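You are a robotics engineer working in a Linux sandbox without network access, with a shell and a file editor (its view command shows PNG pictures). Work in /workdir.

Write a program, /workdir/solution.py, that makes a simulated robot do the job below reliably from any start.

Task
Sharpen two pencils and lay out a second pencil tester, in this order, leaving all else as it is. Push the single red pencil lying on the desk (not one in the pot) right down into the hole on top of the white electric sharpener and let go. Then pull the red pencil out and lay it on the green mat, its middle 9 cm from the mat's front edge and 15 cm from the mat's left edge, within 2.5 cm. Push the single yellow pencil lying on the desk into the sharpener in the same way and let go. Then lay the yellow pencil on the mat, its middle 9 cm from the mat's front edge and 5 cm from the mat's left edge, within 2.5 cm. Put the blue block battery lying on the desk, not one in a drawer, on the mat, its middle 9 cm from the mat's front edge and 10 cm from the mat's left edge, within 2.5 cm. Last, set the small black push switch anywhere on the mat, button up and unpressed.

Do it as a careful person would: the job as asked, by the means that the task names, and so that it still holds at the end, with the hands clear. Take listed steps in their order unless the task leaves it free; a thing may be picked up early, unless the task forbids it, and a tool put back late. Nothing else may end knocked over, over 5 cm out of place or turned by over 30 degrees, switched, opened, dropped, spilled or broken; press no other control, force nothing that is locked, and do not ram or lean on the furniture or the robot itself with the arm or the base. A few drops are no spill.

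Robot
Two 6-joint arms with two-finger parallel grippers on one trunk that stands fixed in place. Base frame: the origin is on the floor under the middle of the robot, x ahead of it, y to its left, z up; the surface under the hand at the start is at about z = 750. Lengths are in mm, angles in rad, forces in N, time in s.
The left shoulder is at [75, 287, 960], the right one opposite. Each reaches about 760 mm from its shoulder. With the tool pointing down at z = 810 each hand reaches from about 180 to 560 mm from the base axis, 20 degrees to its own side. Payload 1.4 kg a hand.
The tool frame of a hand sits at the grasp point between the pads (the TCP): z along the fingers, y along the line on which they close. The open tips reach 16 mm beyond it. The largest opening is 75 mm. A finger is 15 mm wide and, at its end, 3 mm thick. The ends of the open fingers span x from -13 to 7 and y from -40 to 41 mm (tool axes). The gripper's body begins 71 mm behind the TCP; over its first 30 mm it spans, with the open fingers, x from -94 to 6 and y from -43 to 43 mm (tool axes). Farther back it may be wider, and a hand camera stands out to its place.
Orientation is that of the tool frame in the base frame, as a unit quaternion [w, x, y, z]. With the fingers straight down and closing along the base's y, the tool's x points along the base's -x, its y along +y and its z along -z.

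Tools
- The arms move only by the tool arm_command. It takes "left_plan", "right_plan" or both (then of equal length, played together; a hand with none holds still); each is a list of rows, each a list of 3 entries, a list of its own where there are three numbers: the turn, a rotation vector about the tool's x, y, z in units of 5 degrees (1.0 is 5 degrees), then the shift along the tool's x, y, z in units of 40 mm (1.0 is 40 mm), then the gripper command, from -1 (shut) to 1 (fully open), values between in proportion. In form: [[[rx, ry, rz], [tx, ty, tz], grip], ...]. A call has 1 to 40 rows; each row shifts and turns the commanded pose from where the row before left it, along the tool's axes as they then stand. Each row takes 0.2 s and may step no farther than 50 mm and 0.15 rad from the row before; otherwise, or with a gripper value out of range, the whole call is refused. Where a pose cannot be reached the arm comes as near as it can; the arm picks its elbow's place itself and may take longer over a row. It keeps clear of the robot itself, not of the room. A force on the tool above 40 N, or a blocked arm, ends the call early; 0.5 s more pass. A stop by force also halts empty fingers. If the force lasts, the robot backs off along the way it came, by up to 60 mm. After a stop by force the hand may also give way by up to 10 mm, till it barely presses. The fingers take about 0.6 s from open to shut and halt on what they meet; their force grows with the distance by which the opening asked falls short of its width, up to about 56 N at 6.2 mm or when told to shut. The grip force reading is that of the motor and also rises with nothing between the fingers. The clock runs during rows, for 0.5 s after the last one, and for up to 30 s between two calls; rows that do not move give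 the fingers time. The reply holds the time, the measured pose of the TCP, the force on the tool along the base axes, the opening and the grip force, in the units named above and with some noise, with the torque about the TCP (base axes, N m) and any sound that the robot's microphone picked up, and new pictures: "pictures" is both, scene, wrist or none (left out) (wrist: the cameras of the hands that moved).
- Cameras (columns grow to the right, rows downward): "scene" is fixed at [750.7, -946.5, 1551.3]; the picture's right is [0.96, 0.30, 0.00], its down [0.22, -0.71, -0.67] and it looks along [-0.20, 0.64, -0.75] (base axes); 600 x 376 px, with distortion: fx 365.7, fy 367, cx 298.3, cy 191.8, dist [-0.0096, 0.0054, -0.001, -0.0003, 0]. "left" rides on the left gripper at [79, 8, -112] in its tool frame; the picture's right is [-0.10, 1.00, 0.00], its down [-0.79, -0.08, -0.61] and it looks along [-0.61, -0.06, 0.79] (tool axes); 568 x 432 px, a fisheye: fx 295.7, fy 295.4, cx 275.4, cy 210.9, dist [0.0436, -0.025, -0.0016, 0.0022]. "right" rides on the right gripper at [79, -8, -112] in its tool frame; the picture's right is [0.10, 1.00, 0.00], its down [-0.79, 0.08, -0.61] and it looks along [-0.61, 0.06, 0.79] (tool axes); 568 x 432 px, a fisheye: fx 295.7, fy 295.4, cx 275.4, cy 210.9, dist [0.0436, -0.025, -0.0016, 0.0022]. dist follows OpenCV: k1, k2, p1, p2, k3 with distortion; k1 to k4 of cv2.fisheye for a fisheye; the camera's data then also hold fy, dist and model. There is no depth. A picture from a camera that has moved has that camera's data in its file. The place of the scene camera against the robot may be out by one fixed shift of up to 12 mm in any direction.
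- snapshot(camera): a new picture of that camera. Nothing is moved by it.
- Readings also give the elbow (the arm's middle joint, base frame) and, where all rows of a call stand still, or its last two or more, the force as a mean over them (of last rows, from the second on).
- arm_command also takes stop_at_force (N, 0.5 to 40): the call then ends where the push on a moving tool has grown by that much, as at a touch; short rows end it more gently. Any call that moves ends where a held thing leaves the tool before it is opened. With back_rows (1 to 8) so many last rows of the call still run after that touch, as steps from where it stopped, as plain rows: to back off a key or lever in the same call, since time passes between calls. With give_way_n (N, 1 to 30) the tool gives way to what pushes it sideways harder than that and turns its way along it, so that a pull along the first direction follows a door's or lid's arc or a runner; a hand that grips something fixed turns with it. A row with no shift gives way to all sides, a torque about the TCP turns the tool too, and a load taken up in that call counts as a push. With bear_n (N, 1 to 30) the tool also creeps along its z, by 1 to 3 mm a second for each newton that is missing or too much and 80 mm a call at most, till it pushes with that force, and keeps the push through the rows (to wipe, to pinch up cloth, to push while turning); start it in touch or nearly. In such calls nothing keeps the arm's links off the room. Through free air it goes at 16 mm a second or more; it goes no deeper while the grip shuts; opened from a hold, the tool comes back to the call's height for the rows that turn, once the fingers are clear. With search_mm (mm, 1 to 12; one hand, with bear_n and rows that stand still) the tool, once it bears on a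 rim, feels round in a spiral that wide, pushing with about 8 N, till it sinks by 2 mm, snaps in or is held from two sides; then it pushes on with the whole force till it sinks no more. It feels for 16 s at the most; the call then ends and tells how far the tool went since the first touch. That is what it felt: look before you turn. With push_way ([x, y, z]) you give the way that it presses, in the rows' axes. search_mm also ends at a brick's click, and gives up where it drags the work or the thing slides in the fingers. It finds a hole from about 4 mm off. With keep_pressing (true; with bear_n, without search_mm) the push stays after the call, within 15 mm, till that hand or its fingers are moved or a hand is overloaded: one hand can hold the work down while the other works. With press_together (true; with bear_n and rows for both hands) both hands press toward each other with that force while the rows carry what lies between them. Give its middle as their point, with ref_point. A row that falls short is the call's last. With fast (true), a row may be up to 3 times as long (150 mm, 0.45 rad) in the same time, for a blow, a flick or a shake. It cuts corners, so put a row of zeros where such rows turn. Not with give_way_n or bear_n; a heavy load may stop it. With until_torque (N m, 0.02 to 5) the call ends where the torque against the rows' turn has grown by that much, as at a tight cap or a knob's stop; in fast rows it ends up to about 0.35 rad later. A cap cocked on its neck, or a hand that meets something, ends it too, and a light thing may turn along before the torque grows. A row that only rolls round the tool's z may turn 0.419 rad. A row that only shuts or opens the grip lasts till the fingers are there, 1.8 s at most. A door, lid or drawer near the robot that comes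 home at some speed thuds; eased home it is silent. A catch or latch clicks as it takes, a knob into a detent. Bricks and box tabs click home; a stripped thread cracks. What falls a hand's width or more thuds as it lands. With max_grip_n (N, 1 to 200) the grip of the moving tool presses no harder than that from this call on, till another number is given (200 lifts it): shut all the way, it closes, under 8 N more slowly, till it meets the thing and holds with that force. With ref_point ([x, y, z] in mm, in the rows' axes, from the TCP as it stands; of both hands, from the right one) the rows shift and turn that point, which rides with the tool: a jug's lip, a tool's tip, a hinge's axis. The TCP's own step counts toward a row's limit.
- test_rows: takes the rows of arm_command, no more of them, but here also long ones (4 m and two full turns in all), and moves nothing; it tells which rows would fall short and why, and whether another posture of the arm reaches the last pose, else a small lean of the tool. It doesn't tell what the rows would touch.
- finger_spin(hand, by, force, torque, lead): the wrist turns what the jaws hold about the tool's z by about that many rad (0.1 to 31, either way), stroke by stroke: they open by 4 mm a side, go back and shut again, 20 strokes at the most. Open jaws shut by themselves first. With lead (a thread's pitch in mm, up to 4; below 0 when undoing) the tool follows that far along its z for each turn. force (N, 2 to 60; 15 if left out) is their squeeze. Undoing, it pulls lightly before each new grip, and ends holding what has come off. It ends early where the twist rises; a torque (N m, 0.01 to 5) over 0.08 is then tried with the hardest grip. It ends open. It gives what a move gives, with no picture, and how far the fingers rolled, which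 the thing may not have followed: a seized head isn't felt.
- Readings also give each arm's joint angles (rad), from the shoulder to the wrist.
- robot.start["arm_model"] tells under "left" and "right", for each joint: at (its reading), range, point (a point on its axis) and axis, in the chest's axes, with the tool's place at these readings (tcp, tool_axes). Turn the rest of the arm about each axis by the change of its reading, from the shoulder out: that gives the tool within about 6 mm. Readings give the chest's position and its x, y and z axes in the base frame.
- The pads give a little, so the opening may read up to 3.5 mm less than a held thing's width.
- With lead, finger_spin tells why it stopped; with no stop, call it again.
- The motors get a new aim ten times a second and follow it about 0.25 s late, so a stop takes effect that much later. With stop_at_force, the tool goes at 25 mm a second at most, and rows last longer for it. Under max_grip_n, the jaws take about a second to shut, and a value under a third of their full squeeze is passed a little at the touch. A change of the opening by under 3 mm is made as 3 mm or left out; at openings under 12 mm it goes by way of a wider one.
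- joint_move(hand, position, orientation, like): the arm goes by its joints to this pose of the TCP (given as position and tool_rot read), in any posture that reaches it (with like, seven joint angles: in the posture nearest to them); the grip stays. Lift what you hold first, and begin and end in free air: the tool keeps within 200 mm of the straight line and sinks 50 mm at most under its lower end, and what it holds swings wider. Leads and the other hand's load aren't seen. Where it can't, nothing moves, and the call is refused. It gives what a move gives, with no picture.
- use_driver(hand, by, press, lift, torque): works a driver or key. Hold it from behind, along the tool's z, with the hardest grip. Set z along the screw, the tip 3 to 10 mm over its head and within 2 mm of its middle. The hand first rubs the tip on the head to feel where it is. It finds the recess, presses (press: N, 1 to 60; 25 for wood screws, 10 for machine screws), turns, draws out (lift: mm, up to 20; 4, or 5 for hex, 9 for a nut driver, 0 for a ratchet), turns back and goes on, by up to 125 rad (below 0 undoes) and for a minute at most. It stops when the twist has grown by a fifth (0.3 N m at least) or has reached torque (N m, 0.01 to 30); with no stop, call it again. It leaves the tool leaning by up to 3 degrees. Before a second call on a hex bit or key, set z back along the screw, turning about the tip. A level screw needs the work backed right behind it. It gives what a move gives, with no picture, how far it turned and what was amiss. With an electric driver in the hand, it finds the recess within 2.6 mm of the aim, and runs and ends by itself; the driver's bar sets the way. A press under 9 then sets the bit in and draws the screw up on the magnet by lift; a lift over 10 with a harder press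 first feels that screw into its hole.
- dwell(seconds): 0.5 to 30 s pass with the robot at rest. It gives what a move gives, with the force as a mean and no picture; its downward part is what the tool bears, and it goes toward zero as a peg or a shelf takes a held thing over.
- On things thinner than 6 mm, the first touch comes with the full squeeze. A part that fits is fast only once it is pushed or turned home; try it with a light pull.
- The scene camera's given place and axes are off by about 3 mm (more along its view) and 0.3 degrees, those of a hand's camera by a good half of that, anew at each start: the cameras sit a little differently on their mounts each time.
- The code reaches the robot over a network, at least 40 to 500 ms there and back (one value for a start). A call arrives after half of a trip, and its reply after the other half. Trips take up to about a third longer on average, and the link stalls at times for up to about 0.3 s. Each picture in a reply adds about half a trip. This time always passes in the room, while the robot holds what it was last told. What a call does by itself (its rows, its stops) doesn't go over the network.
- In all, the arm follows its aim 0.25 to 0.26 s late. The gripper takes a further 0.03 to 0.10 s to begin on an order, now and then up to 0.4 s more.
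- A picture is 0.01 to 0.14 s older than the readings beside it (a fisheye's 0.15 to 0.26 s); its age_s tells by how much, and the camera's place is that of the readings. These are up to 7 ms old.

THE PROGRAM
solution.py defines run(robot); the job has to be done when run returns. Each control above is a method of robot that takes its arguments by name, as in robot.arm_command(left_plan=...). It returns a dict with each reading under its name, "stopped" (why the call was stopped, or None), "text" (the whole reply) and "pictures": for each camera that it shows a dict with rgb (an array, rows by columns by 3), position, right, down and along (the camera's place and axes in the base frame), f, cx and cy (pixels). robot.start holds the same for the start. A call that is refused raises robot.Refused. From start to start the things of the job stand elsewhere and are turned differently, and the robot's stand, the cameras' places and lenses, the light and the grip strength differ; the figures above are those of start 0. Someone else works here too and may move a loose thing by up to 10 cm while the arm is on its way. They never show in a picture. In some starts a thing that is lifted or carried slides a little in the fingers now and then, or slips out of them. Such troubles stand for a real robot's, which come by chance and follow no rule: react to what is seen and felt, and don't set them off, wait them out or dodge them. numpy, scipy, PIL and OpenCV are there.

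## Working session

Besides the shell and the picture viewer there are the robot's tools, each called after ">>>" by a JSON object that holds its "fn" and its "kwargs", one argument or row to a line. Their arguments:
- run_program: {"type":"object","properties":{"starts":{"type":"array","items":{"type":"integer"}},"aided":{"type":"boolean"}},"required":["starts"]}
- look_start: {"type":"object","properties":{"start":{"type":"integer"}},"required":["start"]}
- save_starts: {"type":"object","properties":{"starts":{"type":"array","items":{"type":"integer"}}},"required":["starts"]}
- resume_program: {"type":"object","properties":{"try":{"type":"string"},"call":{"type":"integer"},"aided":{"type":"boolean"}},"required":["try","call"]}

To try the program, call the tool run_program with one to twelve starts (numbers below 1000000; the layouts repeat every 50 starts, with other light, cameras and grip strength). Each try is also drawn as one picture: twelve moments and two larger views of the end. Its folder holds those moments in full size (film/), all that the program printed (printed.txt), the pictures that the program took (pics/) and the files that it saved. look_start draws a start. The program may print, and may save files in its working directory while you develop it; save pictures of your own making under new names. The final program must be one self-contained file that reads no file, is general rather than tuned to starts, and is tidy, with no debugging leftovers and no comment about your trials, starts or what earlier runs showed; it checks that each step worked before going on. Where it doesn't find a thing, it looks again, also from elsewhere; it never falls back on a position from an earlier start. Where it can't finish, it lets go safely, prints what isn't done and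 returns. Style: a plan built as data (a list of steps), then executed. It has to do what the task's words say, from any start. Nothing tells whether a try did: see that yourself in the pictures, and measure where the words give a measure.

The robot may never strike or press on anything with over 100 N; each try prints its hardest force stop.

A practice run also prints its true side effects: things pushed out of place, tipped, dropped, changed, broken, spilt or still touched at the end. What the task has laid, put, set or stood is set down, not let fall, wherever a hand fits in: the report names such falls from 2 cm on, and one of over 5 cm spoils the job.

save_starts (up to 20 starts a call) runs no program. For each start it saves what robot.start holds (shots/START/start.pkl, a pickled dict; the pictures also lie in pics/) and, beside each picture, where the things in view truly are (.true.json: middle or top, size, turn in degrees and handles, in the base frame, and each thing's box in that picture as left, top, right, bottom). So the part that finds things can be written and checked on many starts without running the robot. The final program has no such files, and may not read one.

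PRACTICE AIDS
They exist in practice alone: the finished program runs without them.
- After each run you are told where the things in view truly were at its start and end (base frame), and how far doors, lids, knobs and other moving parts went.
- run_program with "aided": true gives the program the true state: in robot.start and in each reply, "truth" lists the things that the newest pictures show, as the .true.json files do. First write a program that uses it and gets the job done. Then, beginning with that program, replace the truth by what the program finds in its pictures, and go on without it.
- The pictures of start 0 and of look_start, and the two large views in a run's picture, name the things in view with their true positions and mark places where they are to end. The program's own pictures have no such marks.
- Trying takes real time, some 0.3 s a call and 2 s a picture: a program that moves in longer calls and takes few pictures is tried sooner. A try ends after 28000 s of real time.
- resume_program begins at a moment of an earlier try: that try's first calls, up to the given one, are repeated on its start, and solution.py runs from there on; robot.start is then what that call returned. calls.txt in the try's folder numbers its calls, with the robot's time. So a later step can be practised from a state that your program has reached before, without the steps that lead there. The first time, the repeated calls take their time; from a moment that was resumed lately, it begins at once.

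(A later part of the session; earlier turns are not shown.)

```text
truly, at the end (base frame, mm): blunt pencil middle [531.0, -146.0, 756.0], turned 0.0 degrees; sharpener hole top [490.0, 170.0, 810.0], turned -90.0 degrees; craft mat middle [666.0, -300.0, 751.0], turned -90.0 degrees; blunt pencil middle [533.0, -56.0, 756.0], turned -1.0 degrees; block battery middle [536.0, -96.0, 762.0], turned -90.0 degrees; push switch middle [486.0, -203.0, 756.0], turned -46.0 degrees; beech block middle [403.0, 311.0, 754.0], turned -103.0 degrees; acrylic bar middle [437.0, 294.0, 752.0], turned -88.0 degrees; finished pencil tester middle [272.0, 550.0, 762.0], turned -90.0 degrees; glass test dish middle [445.0, 420.0, 765.0], turned -90.0 degrees; steel bar middle [471.0, 318.0, 752.0], turned -96.0 degrees; water beaker middle [440.0, 525.0, 796.0], turned -90.0 degrees; electric pencil sharpener middle [490.0, 170.0, 798.0], turned -90.0 degrees; copper strip middle [505.0, 300.0, 751.0], turned -81.0 degrees; tape strip middle [499.0, -447.0, 754.0], its own corners [[480.0, -437.0, 754.0], [479.0, -456.0, 754.0], [518.0, -457.0, 758.0], [518.0, -438.0, 758.0]], 100% lying open; shavings drawer middle [475.0, 171.0, 764.0], slid to 0.0 (shut 0.0, open 48.0)
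truly, parts that move: shavings drawer slides from 0 (shut) to 48 (open) mm: 0 at the start, 0 to 0 on the way, 0 at the end; push switch button slides from 0 (shut) to 2 (open) mm: -0 at the start, -0 to -0 on the way, -0 at the end; sharpener power switch turns from -10 (shut) to 10 (open) degrees: 10 at the start, 10 to 10 on the way, 10 at the end; top right parts cabinet drawer slides from 0 (shut) to 125 (open) mm: 0 at the start, 0 to 0 on the way, 0 at the end; tester button slides from 0 (shut) to 2 (open) mm: -0 at the start, -0 to -0 on the way, -0 at the end; middle right parts cabinet drawer slides from 0 (shut) to 125 (open) mm: 0 at the start, 0 to 0 on the way, 0 at the end
Done: look over the desk
Done: push the red pencil into the sharpener
Trouble: the red pencil does not lie where it should
Done: lay the red pencil on the mat
Done: push the yellow pencil into the sharpener
Done: lay the yellow pencil on the mat
Done: put the battery on the mat
Done: set the push switch on the mat
Done: check the layout

start 5709: the program ran to its end; ended at 491 s after 227 calls; force stops 0; side effects: none; picture: runs/034_start5709/film.png
truly, at the start (base frame, mm): blunt pencil middle [302.0, 218.0, 753.0], turned 45.0 degrees; sharpener hole top [262.0, 502.0, 810.0], turned -45.0 degrees; craft mat middle [718.0, 294.0, 751.0], turned -45.0 degrees; blunt pencil middle [251.0, 282.0, 753.0], turned -135.0 degrees; block battery middle [371.0, 229.0, 759.0], turned -45.0 degrees; push switch middle [223.0, 60.0, 753.0], turned -9.0 degrees; electric pencil sharpener middle [262.0, 502.0, 798.0], turned -45.0 degrees; shavings drawer middle [251.0, 491.0, 764.0], slid to 0.0 (shut 0.0, open 48.0); acrylic bar middle [136.0, 552.0, 752.0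], turned -43.0 degrees; beech block middle [100.0, 540.0, 754.0], turned -58.0 degrees; steel bar middle [144.0, 593.0, 752.0], turned -51.0 degrees; copper strip middle [180.0, 605.0, 751.0], turned -36.0 degrees; sharpener cord middle [375.0, 626.0, 763.0]; block battery middle [470.0, 590.0, 774.0], turned -60.0 degrees; brass wool tin middle [774.0, -110.0, 766.0], turned -45.0 degrees; glass test dish middle [53.0, 647.0, 765.0], turned -45.0 degrees
truly, at the end (base frame, mm): blunt pencil middle [518.0, 301.0, 756.0], turned 44.0 degrees; sharpener hole top [262.0, 502.0, 810.0], turned -45.0 degrees; craft mat middle [718.0, 294.0, 751.0], turned -45.0 degrees; blunt pencil middle [451.0, 375.0, 756.0], turned 45.0 degrees; block battery middle [484.0, 341.0, 762.0], turned -45.0 degrees; push switch middle [521.0, 236.0, 756.0], turned 90.0 degrees; electric pencil sharpener middle [262.0, 502.0, 798.0], turned -45.0 degrees; shavings drawer middle [251.0, 492.0, 764.0], slid to 0.0 (shut 0.0, open 48.0); acrylic bar middle [136.0, 552.0, 752.0], turned -43.0 degrees; beech block middle [100.0, 540.0, 754.0], turned -58.0 degrees; steel bar middle [144.0, 593.0, 752.0], turned -51.0 degrees; copper strip middle [180.0, 605.0, 751.0], turned -36.0 degrees; push switch button middle [521.0, 236.0, 762.0], slid to -0.0 (shut 0.0, open 2.0); sharpener cord middle [376.0, 626.0, 763.0]; block battery middle [470.0, 590.0, 774.0], turned -60.0 degrees; glass test dish middle [53.0, 647.0, 765.0], turned -45.0 degrees
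truly, parts that move: shavings drawer slides from 0 (shut) to 48 (open) mm: 0 at the start, 0 to 0 on the way, 0 at the end; push switch button slides from 0 (shut) to 2 (open) mm: -0 at the start, -0 to -0 on the way, -0 at the end; top right parts cabinet drawer slides from 0 (shut) to 125 (open) mm: 0 at the start, 0 to 0 on the way, 0 at the end; lamp button slides from 0 (shut) to 3 (open) mm: -0 at the start, -0 to -0 on the way, -0 at the end
Done: look over the desk
Done: push the red pencil into the sharpener
Done: lay the red pencil on the mat
Trouble: the yellow pencil does not show over the sharpener
Trouble: the yellow pencil does not show over the sharpener
Trouble: the right hand gets no view of the sharpener
Trouble: the yellow pencil does not show over the sharpener
Trouble: the right hand gets no view of the sharpener
Trouble: the right hand gets no view of the sharpener
Trouble: the yellow pencil has to be taken anew
Done: push the yellow pencil into the sharpener
Done: lay the yellow pencil on the mat
Done: put the battery on the mat
Done: set the push switch on the mat
Done: check the layout

start 5839: the program ran to its end; ended at 341 s after 187 calls; force stops 0; side effects: none; picture: runs/034_start5839/film.png
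truly, at the start (base frame, mm): blunt pencil middle [397.0, -42.0, 753.0], turned -45.0 degrees; sharpener hole top [679.0, -14.0, 810.0], turned -135.0 degrees; craft mat middle [471.0, -471.0, 751.0], turned -135.0 degrees; blunt pencil middle [472.0, 6.0, 753.0], turned 135.0 degrees; block battery middle [406.0, -123.0, 759.0], turned -135.0 degrees; push switch middle [302.0, 78.0, 753.0], turned -149.0 degrees; tape strip middle [249.0, -457.0, 754.0], its own corners [[242.0, -436.0, 754.0], [228.0, -449.0, 754.0], [255.0, -477.0, 758.0], [269.0, -464.0, 758.0]], 100% lying open; glued pencil middle [480.0, -412.0, 762.0], turned -36.0 degrees; glued pencil middle [502.0, -385.0, 762.0], turned -36.0 degrees; wire middle [499.0, -401.0, 772.0]; taped battery middle [503.0, -407.0, 762.0], turned -126.0 degrees; tape strip middle [227.0, -481.0, 754.0], its own corners [[219.0, -461.0, 754.0], [206.0, -475.0, 754.0], [234.0, -501.0, 758.0], [247.0, -488.0, 758.0]], 100% lying open; release card middle [227.0, -482.0, 753.0], turned -132.0 degrees; tape strip middle [205.0, -506.0, 754.0], its own corners [[195.0, -486.0, 754.0], [183.0, -501.0, 754.0], [214.0, -525.0, 758.0], [226.0, -511.0, 758.0]], 100% lying open; wire middle [443.0, -520.0, 754.0]; wire middle [593.0, -375.0, 756.0]
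truly, at the end (base frame, mm): blunt pencil middle [481.0, -270.0, 756.0], turned -57.0 degrees; sharpener hole top [679.0, -14.0, 810.0], turned -135.0 degrees; craft mat middle [471.0, -471.0, 751.0], turned -135.0 degrees; blunt pencil middle [554.0, -204.0, 756.0], turned 135.0 degrees; block battery middle [520.0, -236.0, 762.0], turned -135.0 degrees; push switch middle [423.0, -255.0, 756.0], turned 135.0 degrees; tape strip middle [227.0, -481.0, 754.0], its own corners [[219.0, -461.0, 754.0], [206.0, -475.0, 754.0], [234.0, -501.0, 758.0], [247.0, -488.0, 758.0]], 100% lying open; release card middle [227.0, -482.0, 753.0], turned -132.0 degrees; tape strip middle [205.0, -506.0, 754.0], its own corners [[195.0, -486.0, 754.0], [183.0, -501.0, 754.0], [214.0, -525.0, 758.0], [226.0, -511.0, 758.0]], 100% lying open; push switch button middle [423.0, -254.0, 762.0], slid to -0.0 (shut 0.0, open 2.0); led middle [146.0, -524.0, 756.0], turned -115.0 degrees; glued pencil middle [480.0, -412.0, 762.0], turned -36.0 degrees; wire middle [499.0, -401.0, 772.0]; glued pencil middle [502.0, -385.0, 762.0], turned -36.0 degrees; pencil middle [244.0, -590.0, 756.0], turned -47.0 degrees; brass wool tin middle [67.0, -527.0, 766.0], turned -135.0 degrees
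truly, parts that move: shavings drawer slides from 0 (shut) to 48 (open) mm: 0 at the start, 0 to 0 on the way, 0 at the end; push switch button slides from 0 (shut) to 2 (open) mm: -0 at the start, -0 to -0 on the way, -0 at the end; sharpener power switch turns from -10 (shut) to 10 (open) degrees: 10 at the start, 10 to 10 on the way, 10 at the end; top right parts cabinet drawer slides from 0 (shut) to 125 (open) mm: 0 at the start, 0 to 0 on the way, 0 at the end; middle right parts cabinet drawer slides from 0 (shut) to 125 (open) mm: 0 at the start, 0 to 0 on the way, 0 at the end
Done: look over the desk
Done: push the red pencil into the sharpener
Done: lay the red pencil on the mat
Done: push the yellow pencil into the sharpener
Done: lay the yellow pencil on the mat
Done: put the battery on the mat
Done: set the push switch on the mat
Done: check the layout

start 5945: the program ran to its end; ended at 324 s after 182 calls; force stops 0; side effects: none; picture: runs/034_start5945/film.png
truly, at the start (base frame, mm): blunt pencil middle [342.0, 0.0, 753.0], turned 0.0 degrees; sharpener hole top [490.0, 170.0, 810.0], turned -90.0 degrees; craft mat middle [666.0, -300.0, 751.0], turned -90.0 degrees; blunt pencil middle [363.0, 42.0, 753.0], turned 180.0 degrees; block battery middle [374.0, -100.0, 759.0], turned -90.0 degrees; push switch middle [243.0, -160.0, 753.0], turned 166.0 degrees; electric pencil sharpener middle [490.0, 170.0, 798.0], turned -90.0 degrees; shavings drawer middle [475.0, 170.0, 764.0], slid to 0.0 (shut 0.0, open 48.0); beech block middle [403.0, 311.0, 754.0], turned -103.0 degrees; acrylic bar middle [437.0, 294.0, 752.0], turned -88.0 degrees; glued pencil middle [627.0, -218.0, 762.0], turned 9.0 degrees;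 wire middle [636.0, -230.0, 772.0]; glued pencil middle [631.0, -252.0, 762.0], turned 9.0 degrees; steel bar middle [471.0, 318.0, 752.0], turned -96.0 degrees; copper strip middle [505.0, 300.0, 751.0], turned -81.0 degrees; taped battery middle [644.0, -232.0, 762.0], turned -81.0 degrees
truly, at the end (base frame, mm): blunt pencil middle [530.0, -150.0, 756.0], turned 158.0 degrees; sharpener hole top [490.0, 170.0, 810.0], turned -90.0 degrees; craft mat middle [666.0, -300.0, 751.0], turned -90.0 degrees; blunt pencil middle [534.0, -53.0, 756.0], turned -1.0 degrees; block battery middle [538.0, -95.0, 762.0], turned -90.0 degrees; push switch middle [484.0, -184.0, 756.0], turned 135.0 degrees; beech block middle [403.0, 311.0, 754.0], turned -103.0 degrees; acrylic bar middle [437.0, 294.0, 752.0], turned -88.0 degrees; finished pencil tester middle [272.0, 550.0, 762.0], turned -90.0 degrees; glass test dish middle [445.0, 420.0, 765.0], turned -90.0 degrees; steel bar middle [471.0, 318.0, 752.0], turned -96.0 degrees; water beaker middle [440.0, 525.0, 796.0], turned -90.0 degrees; electric pencil sharpener middle [490.0, 170.0, 798.0], turned -90.0 degrees; copper strip middle [505.0, 300.0, 751.0], turned -81.0 degrees; tape strip middle [499.0, -447.0, 754.0], its own corners [[479.0, -437.0, 754.0], [479.0, -456.0, 754.0], [518.0, -457.0, 758.0], [518.0, -438.0, 758.0]], 100% lying open; shavings drawer middle [475.0, 170.0, 764.0], slid to 0.0 (shut 0.0, open 48.0)
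truly, parts that move: shavings drawer slides from 0 (shut) to 48 (open) mm: 0 at the start, 0 to 0 on the way, 0 at the end; tester button slides from 0 (shut) to 2 (open) mm: -0 at the start, -0 to -0 on the way, -0 at the end; push switch button slides from 0 (shut) to 2 (open) mm: -0 at the start, -0 to -0 on the way, -0 at the end; top right parts cabinet drawer slides from 0 (shut) to 125 (open) mm: 0 at the start, 0 to 0 on the way, 0 at the end; sharpener power switch turns from -10 (shut) to 10 (open) degrees: 10 at the start, 10 to 10 on the way, 10 at the end; lamp button slides from 0 (shut) to 3 (open) mm: -0 at the start, -0 to -0 on the way, -0 at the end; middle right parts cabinet drawer slides from 0 (shut) to 125 (open) mm: 0 at the start, 0 to 0 on the way, 0 at the end
Done: look over the desk
Done: push the red pencil into the sharpener
Done: lay the red pencil on the mat
Done: push the yellow pencil into the sharpener
Done: lay the yellow pencil on the mat
Done: put the battery on the mat
Done: set the push switch on the mat
Done: check the layout

start 6020: the program ran to its end; ended at 386 s after 201 calls; force stops 0; side effects: none; picture: runs/034_start6020/film.png
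truly, at the start (base frame, mm): blunt pencil middle [348.0, 6.0, 753.0], turned 0.0 degrees; sharpener hole top [490.0, 220.0, 810.0], turned -90.0 degrees; craft mat middle [666.0, -250.0, 751.0], turned -90.0 degrees; blunt pencil middle [312.0, 114.0, 753.0], turned 180.0 degrees; block battery middle [374.0, -50.0, 759.0], turned -90.0 degrees; push switch middle [212.0, 16.0, 753.0], turned -108.0 degrees; electric pencil sharpener middle [490.0, 220.0, 798.0], turned -90.0 degrees; shavings drawer middle [475.0, 220.0, 764.0], slid to 0.0 (shut 0.0, open 48.0); beech block middle [403.0, 361.0, 754.0], turned -103.0 degrees; acrylic bar middle [437.0, 344.0, 752.0], turned -88.0 degrees; glued pencil middle [627.0, -168.0, 762.0], turned 9.0 degrees; wire middle [636.0, -180.0, 772.0]; glued pencil middle [631.0, -202.0, 762.0], turned 9.0 degrees; steel bar middle [471.0, 368.0, 752.0], turned -96.0 degrees; taped battery middle [644.0, -182.0, 762.0], turned -81.0 degrees; copper strip middle [505.0, 350.0, 751.0], turned -81.0 degrees
truly, at the end (base frame, mm): blunt pencil middle [526.0, -104.0, 756.0], turned -1.0 degrees; sharpener hole top [490.0, 220.0, 810.0], turned -90.0 degrees; craft mat middle [666.0, -250.0, 751.0], turned -90.0 degrees; blunt pencil middle [530.0, -4.0, 756.0], turned -1.0 degrees; block battery middle [536.0, -45.0, 762.0], turned -91.0 degrees; push switch middle [475.0, -147.0, 756.0], turned 180.0 degrees; beech block middle [403.0, 361.0, 754.0], turned -103.0 degrees; acrylic bar middle [437.0, 344.0, 752.0], turned -88.0 degrees; steel bar middle [471.0, 368.0, 752.0], turned -96.0 degrees; glass test dish middle [445.0, 470.0, 765.0], turned -90.0 degrees; electric pencil sharpener middle [490.0, 220.0, 798.0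], turned -90.0 degrees; shavings drawer middle [475.0, 220.0, 764.0], slid to 0.0 (shut 0.0, open 48.0); finished pencil tester middle [272.0, 600.0, 762.0], turned -90.0 degrees; copper strip middle [505.0, 350.0, 751.0], turned -81.0 degrees; release card middle [501.0, -430.0, 753.0], turned -87.0 degrees; water beaker middle [440.0, 575.0, 796.0], turned -90.0 degrees
truly, parts that move: shavings drawer slides from 0 (shut) to 48 (open) mm: 0 at the start, 0 to 0 on the way, 0 at the end; tester button slides from 0 (shut) to 2 (open) mm: -0 at the start, -0 to -0 on the way, -0 at the end; push switch button slides from 0 (shut) to 2 (open) mm: -0 at the start, -0 to -0 on the way, -0 at the end; top right parts cabinet drawer slides from 0 (shut) to 125 (open) mm: 0 at the start, 0 to 0 on the way, 0 at the end; sharpener power switch turns from -10 (shut) to 10 (open) degrees: 10 at the start, 10 to 10 on the way, 10 at the end; middle right parts cabinet drawer slides from 0 (shut) to 125 (open) mm: 0 at the start, 0 to 0 on the way, 0 at the end
Done: look over the desk
Done: push the red pencil into the sharpener
Done: lay the red pencil on the mat
Done: push the yellow pencil into the sharpener
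Done: lay the yellow pencil on the mat
Done: put the battery on the mat
Trouble: the push switch is not where it was
Done: set the push switch on the mat
Done: check the layout

start 6135: the program ran to its end; ended at 386 s after 197 calls; force stops 0; side effects: none; picture: runs/034_start6135/film.png
truly, at the start (base frame, mm): blunt pencil middle [360.0, 2.0, 753.0], turned 0.0 degrees; sharpener hole top [540.0, 220.0, 810.0], turned -90.0 degrees; craft mat middle [716.0, -250.0, 751.0], turned -90.0 degrees; blunt pencil middle [394.0, 49.0, 753.0], turned 180.0 degrees; block battery middle [424.0, -50.0, 759.0], turned -90.0 degrees; push switch middle [202.0, -118.0, 753.0], turned -145.0 degrees; push switch button middle [202.0, -118.0, 759.0], slid to -0.0 (shut 0.0, open 2.0); electric pencil sharpener middle [540.0, 220.0, 798.0], turned -90.0 degrees; shavings drawer middle [525.0, 220.0, 764.0], slid to 0.0 (shut 0.0, open 48.0); beech block middle [453.0, 361.0, 754.0], turned -103.0 degrees; acrylic bar middle [487.0, 344.0, 752.0], turned -88.0 degrees; steel bar middle [521.0, 368.0, 752.0], turned -96.0 degrees; copper strip middle [555.0, 350.0, 751.0], turned -81.0 degrees; release card middle [551.0, -430.0, 753.0], turned -87.0 degrees
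truly, at the end (base frame, mm): blunt pencil middle [577.0, -103.0, 756.0], turned -2.0 degrees; sharpener hole top [540.0, 220.0, 810.0], turned -90.0 degrees; craft mat middle [716.0, -250.0, 751.0], turned -90.0 degrees; blunt pencil middle [580.0, -4.0, 756.0], turned -1.0 degrees; block battery middle [584.0, -45.0, 762.0], turned -89.0 degrees; push switch middle [529.0, -147.0, 756.0], turned -179.0 degrees; beech block middle [453.0, 361.0, 754.0], turned -103.0 degrees; acrylic bar middle [487.0, 344.0, 752.0], turned -88.0 degrees; finished pencil tester middle [322.0, 600.0, 762.0], turned -90.0 degrees; glass test dish middle [495.0, 470.0, 765.0], turned -90.0 degrees; steel bar middle [521.0, 368.0, 752.0], turned -96.0 degrees; electric pencil sharpener middle [540.0, 220.0, 798.0], turned -90.0 degrees; shavings drawer middle [525.0, 220.0, 764.0], slid to 0.0 (shut 0.0, open 48.0); copper strip middle [555.0, 350.0, 751.0], turned -81.0 degrees; water beaker middle [490.0, 575.0, 796.0], turned -90.0 degrees; brass wool tin middle [470.0, -575.0, 766.0], turned -90.0 degrees
truly, parts that move: push switch button slides from 0 (shut) to 2 (open) mm: -0 at the start, -0 to -0 on the way, -0 at the end; shavings drawer slides from 0 (shut) to 48 (open) mm: 0 at the start, 0 to 0 on the way, 0 at the end; tester button slides from 0 (shut) to 2 (open) mm: -0 at the start, -0 to -0 on the way, -0 at the end; sharpener power switch turns from -10 (shut) to 10 (open) degrees: 10 at the start, 10 to 10 on the way, 10 at the end; top right parts cabinet drawer slides from 0 (shut) to 125 (open) mm: 0 at the start, 0 to 0 on the way, 0 at the end; middle right parts cabinet drawer slides from 0 (shut) to 125 (open) mm: 0 at the start, 0 to 0 on the way, 0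 at the end
Done: look over the desk
Done: push the red pencil into the sharpener
Done: lay the red pencil on the mat
Done: push the yellow pencil into the sharpener
Done: lay the yellow pencil on the mat
Done: put the battery on the mat
Done: set the push switch on the mat
Done: check the layout
```

```bash
cd /workdir && cp solution.py /tmp/final_B.py && ls runs/034_start5440 && ls runs/034_start5440/pics | wc -l && ls runs/034_start5440/pics | grep png | tr '\n' ' ' | head -c 1800; echo; head -c 1500 runs/034_start5440/calls.txt; ls dev src
```

```text
calls.txt
film
film.png
pics
printed.txt
solution.py
118
000_left.png 000_right.png 000_scene.png 004_left.png 007_left.png 010_left.png 014_right.png 017_right.png 019_right.png 025_left.png 027_left.png 040_left.png 043_right.png 046_right.png 048_right.png 061_left.png 062_right.png 069_right.png 074_left.png 078_left.png 084_right.png 089_left.png 093_left.png 098_right.png 103_left.png 108_left.png 112_left.png 117_right.png 121_left.png 125_left.png 130_right.png 135_left.png 138_left.png 143_right.png 147_left.png 151_left.png 156_right.png 160_left.png 162_left.png 167_right.png 171_left.png 175_left.png 180_right.png 184_left.png 187_left.png 192_right.png 210_right.png 226_right.png 229_right.png 231_right.png 247_right.png 250_right.png 252_right.png 268_right.png 271_right.png 273_right.png 288_right.png 291_right.png 293_right.png 
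1 2.3 s arm_command
2 5.5 s arm_command
3 5.7 s snapshot
4 11.6 s arm_command
5 11.8 s snapshot
6 18.9 s arm_command
7 19.1 s snapshot
8 24.8 s arm_command
9 28.5 s arm_command
10 28.8 s snapshot
11 30.9 s arm_command
12 31.2 s snapshot
13 35.6 s arm_command
14 35.8 s snapshot
15 40.2 s arm_command
16 44.0 s arm_command
17 48.8 s arm_command
18 49.0 s snapshot
19 52.5 s arm_command
20 52.7 s snapshot
21 54.8 s arm_command
22 55.9 s arm_command
23 57.1 s arm_command
24 59.0 s arm_command
25 60.2 s arm_command
26 61.1 s arm_command
27 62.5 s arm_command
28 64.5 s arm_command
29 69.2 s arm_command
30 69.4 s snapshot
31 75.6 s arm_command
32 75.8 s snapshot
33 85.6 s arm_command
34 85.8 s snapshot
35 89.1 s arm_command
36 89.3 s snapshot
37 91.9 s arm_command
38 93.2 s arm_command
39 94.8 s arm_command
40 96.3 s arm_command
41 97.7 s arm_command
42 98.6 s arm_command
43 99.9 s arm_command
44 101.7 s arm_command
45 105.4 s dwell
46 105.6 s snapshot
47 106.4 s snapshot
48 111.7 s arm_command
49 116.9 s arm_command
50 126.6 s arm_command
51 128.9 s arm_command
52 129.2 s snapshot
53 131.6 s arm_command
54 136.4 s arm_command
55 140.1 s arm_command
56 140.3 s snapshot
57 150.3 s arm_command
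58 153.6 s arm_command
59 153.8 s snapshot
60 158.9 s arm_command
61 165.9 s arm_command
62 170.9 s arm_command
63 171.2 s snapshot
64 173.7 s arm_command
65 178.5 s arm_command
66 182.4 s arm_command
67 182.7 s snapshot
68 192.5 s arm_command
69 196.2 s arm_command
70 196.5 s snapshot
71 201.9 s dev:
beam.py
beamtail.py
build.py
cal0.pkl
common.py
cones.pkl
devtail.py
droptail.py
ed.py
exp1.py
exp2.py
exp3.py
exp4.py
kin.py
lib0.py
m.png
mock.py
mont.py
over.py
pics.py
poses.pkl
pull.pkl
reach.py
rect.py
score.py
sim.py
sim.txt
summ.py
t1.py
t10.py
t11.py
t12.py
t13.py
t14.py
t15.py
t16.py
t17.py
t18.py
t19.py
t2.py
t20.py
t21.py
t22.py
t23.py
t24.py
t25.py
t26.py
t27.py
t28.py
t29.py
t3.py
t30.py
t31.py
t4.py
t5.py
t6.py
t7.py
t8.py
t9.py
tab.py
tri.py
vis0.py

src:
a_base.py
b_view.py
c0_mat.py
c1_find.py
d_arm.py
e_room.py
f_grip.py
g_job.py
```

View /workdir/runs/034_start5440/film.png

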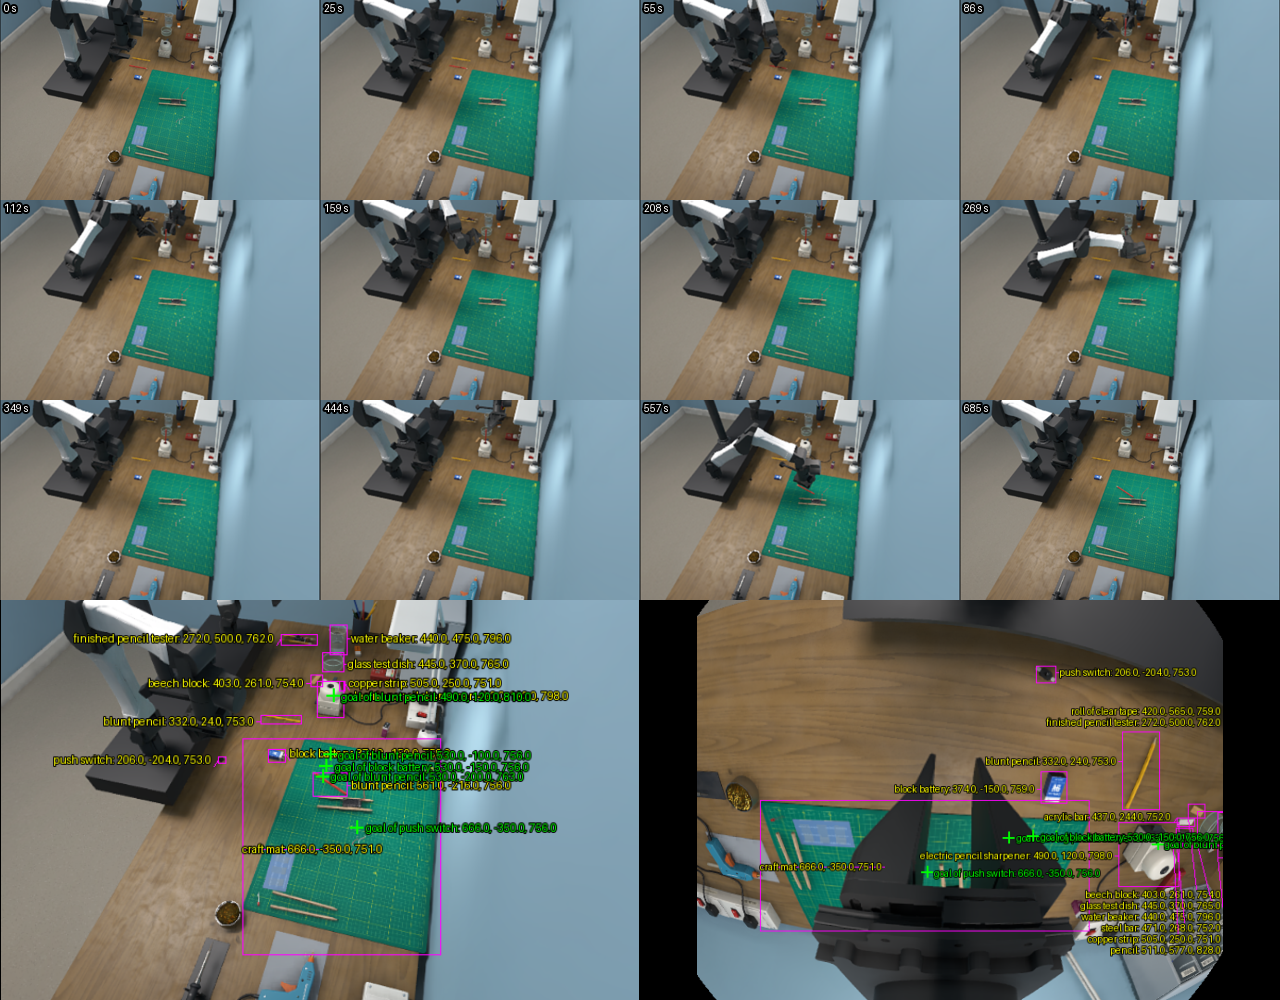

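```bash
cd /workdir && cat dev/mont.py dev/pics.py | head -70; cat dev/common.py | head -60
```

```text
import pickle,sys,cv2,numpy as np
starts=[int(a) for a in sys.argv[2:]]
rows=[]
for s in starts:
    d=pickle.load(open(f'shots/{s}/start.pkl','rb'))
    ims=[]
    for c in ['scene','left','right']:
        im=d['pictures'][c]['rgb']
        h=432
        im=cv2.resize(im,(int(im.shape[1]*h/im.shape[0]),h))
        ims.append(im)
    r=np.hstack(ims)
    r=cv2.resize(r,(1820,432))
    cv2.putText(r,str(s),(5,25),0,1,(255,255,0),2)
    rows.append(r)
cv2.imwrite(sys.argv[1],np.vstack(rows)[:,:,::-1])
import sys,pickle,cv2,numpy as np,glob
def read(run):
    run=str(run).split('.'); run=glob.glob('/workdir/runs/%03d_start%s'%(int(run[0]),run[1] if len(run)>1 else '*'))[0]; L=[]
    with open(run+'/log.pkl','rb') as f:
        while True:
            try: L.append(pickle.load(f))
            except EOFError: return L
if __name__=='__main__':
    ims=[]
    for a in sys.argv[1:]:
        if a.startswith('r'): L=read(a[1:]); name=a; continue
        i=int(a); im=L[i]['view']['rgb'].copy(); im=cv2.resize(im,(568,432)) if im.shape[0]!=432 else im
        cv2.putText(im,f"{name} {i} {L[i]['side']}",(5,20),0,.7,(255,255,0),2); ims.append(im)
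    n=2 if len(ims) in(2,4) else 1 if len(ims)==1 else 3
    while len(ims)%n: ims.append(ims[0]*0)
    cv2.imwrite('/workdir/dev/m.png',np.vstack([np.hstack(ims[i:i+n]) for i in range(0,len(ims),n)])[:,:,::-1])
import json,pickle,numpy as np,cv2,os
from scipy.spatial.transform import Rotation as Rot
def load(s): return pickle.load(open(f'/workdir/shots/{s}/start.pkl','rb'))
def truth(s):
    T={}
    for c in ['scene','left','right']:
        for t in json.load(open(f'/workdir/shots/{s}/pics/000_{c}.true.json'))['things']:
            T[(t['name'],tuple(t.get('centre',t.get('top'))))]=t
    return named(T.values())
def named(ts):
    o={}
    for t in ts:
        n=t['name']
        if n=='blunt pencil' or (n.endswith('pencil') and t['size'][0] in (138,150)): o['red' if t['size'][0]<145 else 'yellow']=t
        elif n=='craft mat': o['mat']=t
        elif n=='sharpener hole': o['hole']=t
        elif n=='push switch': o['switch']=t
        elif n=='block battery' and (t['tilt']>45 or 'battery' not in o): o['battery']=t
        elif n=='electric pencil sharpener': o['sharpener']=t
    return o
def camR(p):
    R=np.array([p['right'],p['down'],p['along']],float).T
    u,_,vt=np.linalg.svd(R); return u@vt
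def project(p,X,R=None,t=None):
    R=camR(p) if R is None else R; t=np.array(p['position']) if t is None else t
    c=(np.atleast_2d(X)-t)@R
    k=p['dist']
    if p['model']=='fisheye':
        r=np.hypot(c[:,0],c[:,1])+1e-9; th=np.arctan2(r,c[:,2]); t2=th*th
        d=th*(1+t2*(k[0]+t2*(k[1]+t2*(k[2]+t2*k[3]))))/r
        x,y=c[:,0]*d,c[:,1]*d
    else:
        a,b=c[:,0]/c[:,2],c[:,1]/c[:,2]; r2=a*a+b*b
        g=1+r2*(k[0]+r2*(k[1]+r2*k[4]))
        x=a*g+2*k[2]*a*b+k[3]*(r2+2*a*a); y=b*g+k[2]*(r2+2*b*b)+2*k[3]*a*b
    return np.c_[p['f']*x+p['cx'],p['fy']*y+p['cy']]
def box(t,z=None):
    c=np.array(t['centre'],float);a=np.radians(t['yaw']);sx,sy,sz=t['size']
    if t.get('tilt',0)==90 and 'battery' in t['name']: sy,sz=sz,sy
    u=np.array([np.cos(a),np.sin(a),0]);v=np.array([-np.sin(a),np.cos(a),0])
    c[2]=t['foot_top_z'][1]
    P=[c+u*sx/2*i+v*sy/2*j for i,j in[(-1,-1),(1,-1),(1,1),(-1,1),(-1,-1)]]
    return np.vstack([np.linspace(P[i],P[i+1],40) for i in range(4)])
```

```bash
cd /workdir && cat > dev/mm.py <<'EOF'
import sys, cv2, numpy as np, glob
d=sys.argv[1]; names=sys.argv[2:]
ims=[]
for n in names:
    f=glob.glob(f'runs/{d}/pics/{int(n):03d}_*.png')[0]
    im=cv2.imread(f); im=cv2.resize(im,(568,432)) if im.shape[0]!=432 else im
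    cv2.putText(im,f.split('/')[-1][:-4],(5,20),0,0.6,(0,255,255),2); ims.append(im)
while len(ims)%3: ims.append(np.zeros_like(ims[0]))
cv2.imwrite('dev/m.png',np.vstack([np.hstack(ims[i:i+3]) for i in range(0,len(ims),3)]))
EOF
python3 dev/mm.py 034_start5440 61 62 69 74 78 84 98 117 192
```

```text
(no output)
```

View /workdir/dev/m.png

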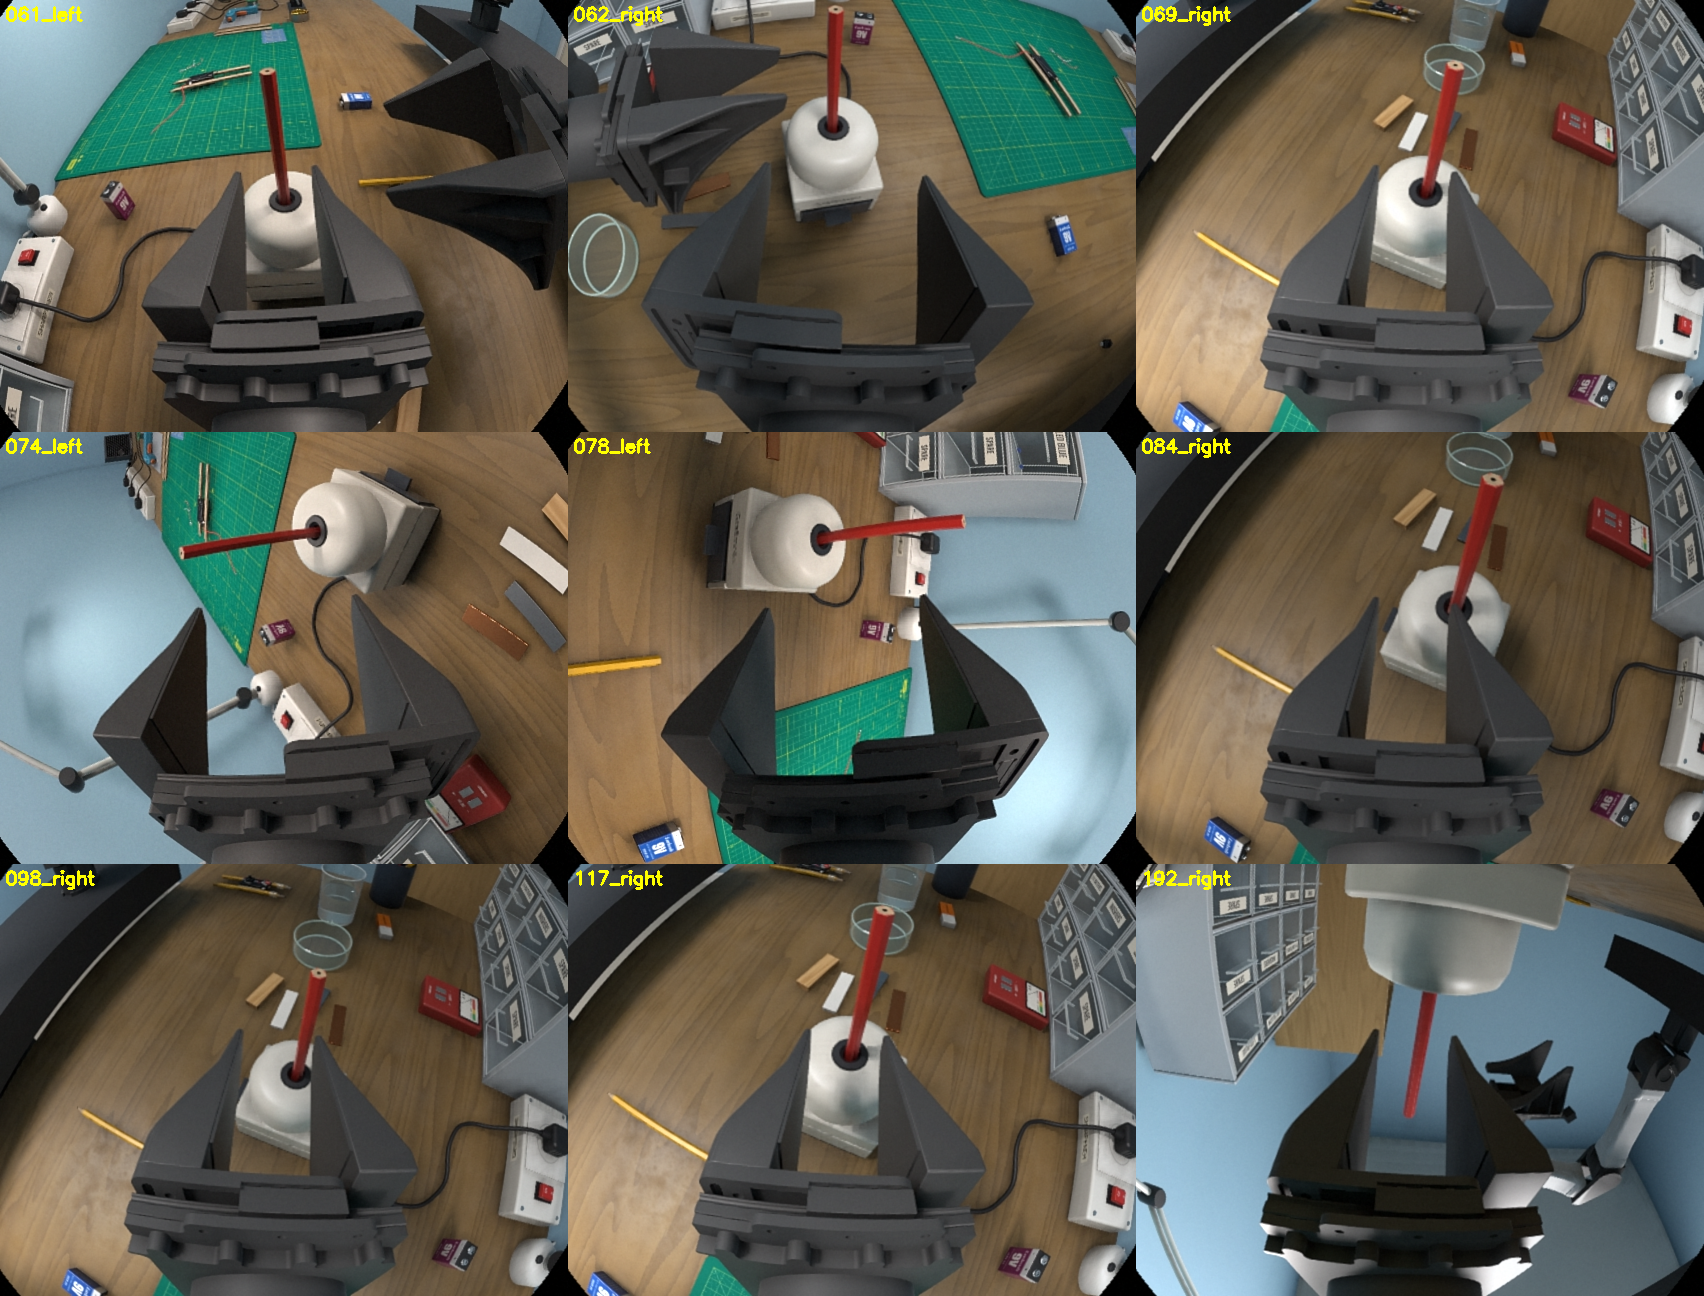

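```bash
cd /workdir && cat dev/devtail.py; cat dev/build.py; grep -n "# DEV" src/*.py | cut -c1-220; python3 dev/build.py; python3 dev/mm.py 034_start5440 14 17 19 43 46 48 210 226 231
```

```text
import pickle, time
np.set_printoptions(suppress=True, linewidth=220)
LOG = []
def log(job, arm, view, fit):
    LOG.append(dict(side=arm.side, q=arm.joints(), fit=fit, pose=view.pose.copy(), mat=job.room.mat, tool=arm.true_pose(), t=job.readings["time"], truth=job.readings.get("truth"),
                    view={k: v for k, v in view.__dict__.items()}))
    with open("log.pkl", "ab") as f: pickle.dump(LOG[-1], f)
import builtins
def dprint(*a):
    with open("dev.txt", "a") as f: builtins.print(*a, file=f)
def print(*a):
    dprint(*a)
    if not str(a[0]).startswith("Done"): builtins.print(*a)
import sys
parts=[open(f'/workdir/src/{n}.py').read().strip('\n') for n in('a_base','b_view','c0_mat','c1_find','d_arm','e_room','f_grip','g_job')]
s='\n\n\n'.join(parts)+'\n'
if 'final' in sys.argv: s=''.join(l for l in s.splitlines(True) if not l.rstrip().endswith('# DEV'))
else: s=''.join(l.replace('print(','dprint(') if l.rstrip().endswith('# DEV') else l for l in s.splitlines(True))+open('/workdir/dev/devtail.py').read()
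open('/workdir/solution.py' if len(sys.argv)<3 else sys.argv[2],'w').write(s)
src/c1_find.py:126:            print("      sight", round(score, 2), undo(frame_along(axis, eye - middle, middle), seen[:3, 3]).round(1))  # DEV
src/d_arm.py:145:            [print("      heard", l) for l in reply["text"].split("\n") if not l.startswith(("stops so", "left_", "right_", "chest", "time", "truth")) and "allow a turn" not in l]  # DEV
src/d_arm.py:159:            print("retaken", np.degrees(self.joints() - self.aim).round(2))  # DEV
src/d_arm.py:207:            print("      press", beyond, difference(goal, self.true_pose())[0].round(1), self.readings[self.side + "_wrist_force"])  # DEV
src/f_grip.py:136:    if grip: print("    grip", thing.name, grip.arm.side, "cost", round(least, 2), "z", grip.hold[:3, 2].round(2), "x", grip.hold[0, 0].round(1), "along", apply(grip.hold, FINGERTIP)[0].round(), np.degr
src/f_grip.py:153:                print("    pinch", arm.side, np.degrees(tilt).round(), past, round(gap, 1), np.degrees(joints[0]).round())  # DEV
src/g_job.py:48:        print("      look", len(LOG), arm.side, round(self.readings["time"]), *((difference(view.pose, fit[0])[0].round(1), np.degrees(difference(view.pose, fit[0])[1]).round(1), fit[1][:3].round(1)) if f
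src/g_job.py:52:        log(self, arm, view, fit)  # DEV
src/g_job.py:106:        print("      notice", thing.name, round(score, 2), undo(self.room.mat, frame[:3, 3]).round(1), round(np.degrees(bearing(frame[:3, 0]))), round(cone_evidence(view, thing, frame), 2) if thing.penci
src/g_job.py:177:        print("      ring", round(score, 2), undo(self.room.mat, frame[:3, 3]).round(1))  # DEV
src/g_job.py:205:        print("      standing", None if seen is None else ((apply(seen, thing.tip) - self.room.hole).round(1), seen[:3, 0].round(2), undo(seen, self.room.hole).round(1)))  # DEV
src/g_job.py:248:        print("      slack", round(arm.slack(arm.joints_for(tool)), 2), round(arm.slack(arm.joints_for(waiting)), 2), "upright" if tool[2, 2] > -0.6 else "")  # DEV
src/g_job.py:309:        print("      pinch", arm.width())  # DEV
src/g_job.py:313:        print("      slid", arm.width(), (apply(arm.true_pose(), FINGERTIP) - middle).round(1), self.readings[arm.side + "_wrist_force"])  # DEV
src/g_job.py:376:        print("      own view", difference(source, seen)[0].round(1), np.degrees(difference(source, seen)[1]).round(1))  # DEV
src/g_job.py:397:        print("      shut", grip.arm.width(), self.readings[grip.arm.side + "_finger_force"])  # DEV
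src/g_job.py:473:        print("      in hand", difference(held, seen)[0].round(1), np.degrees(difference(held, seen)[1]).round(1))  # DEV
src/g_job.py:486:            print("      near", (apply(held, thing.tip) - self.room.hole).round(1), None if seen is None else (apply(seen, thing.tip) - self.room.hole).round(1))  # DEV
src/g_job.py:504:            print("      in", depth, (apply(arm.true_pose(), tip) - self.room.hole).round(1), self.readings[arm.side + "_wrist_force"])  # DEV
src/g_job.py:618:                print("      where", [f"{f.name}:{f.lineno}" for f in __import__("traceback").extract_tb(trouble.__traceback__)], [np.degrees(a.joints()).round().tolist() for a in self.arms])  # DEV
```

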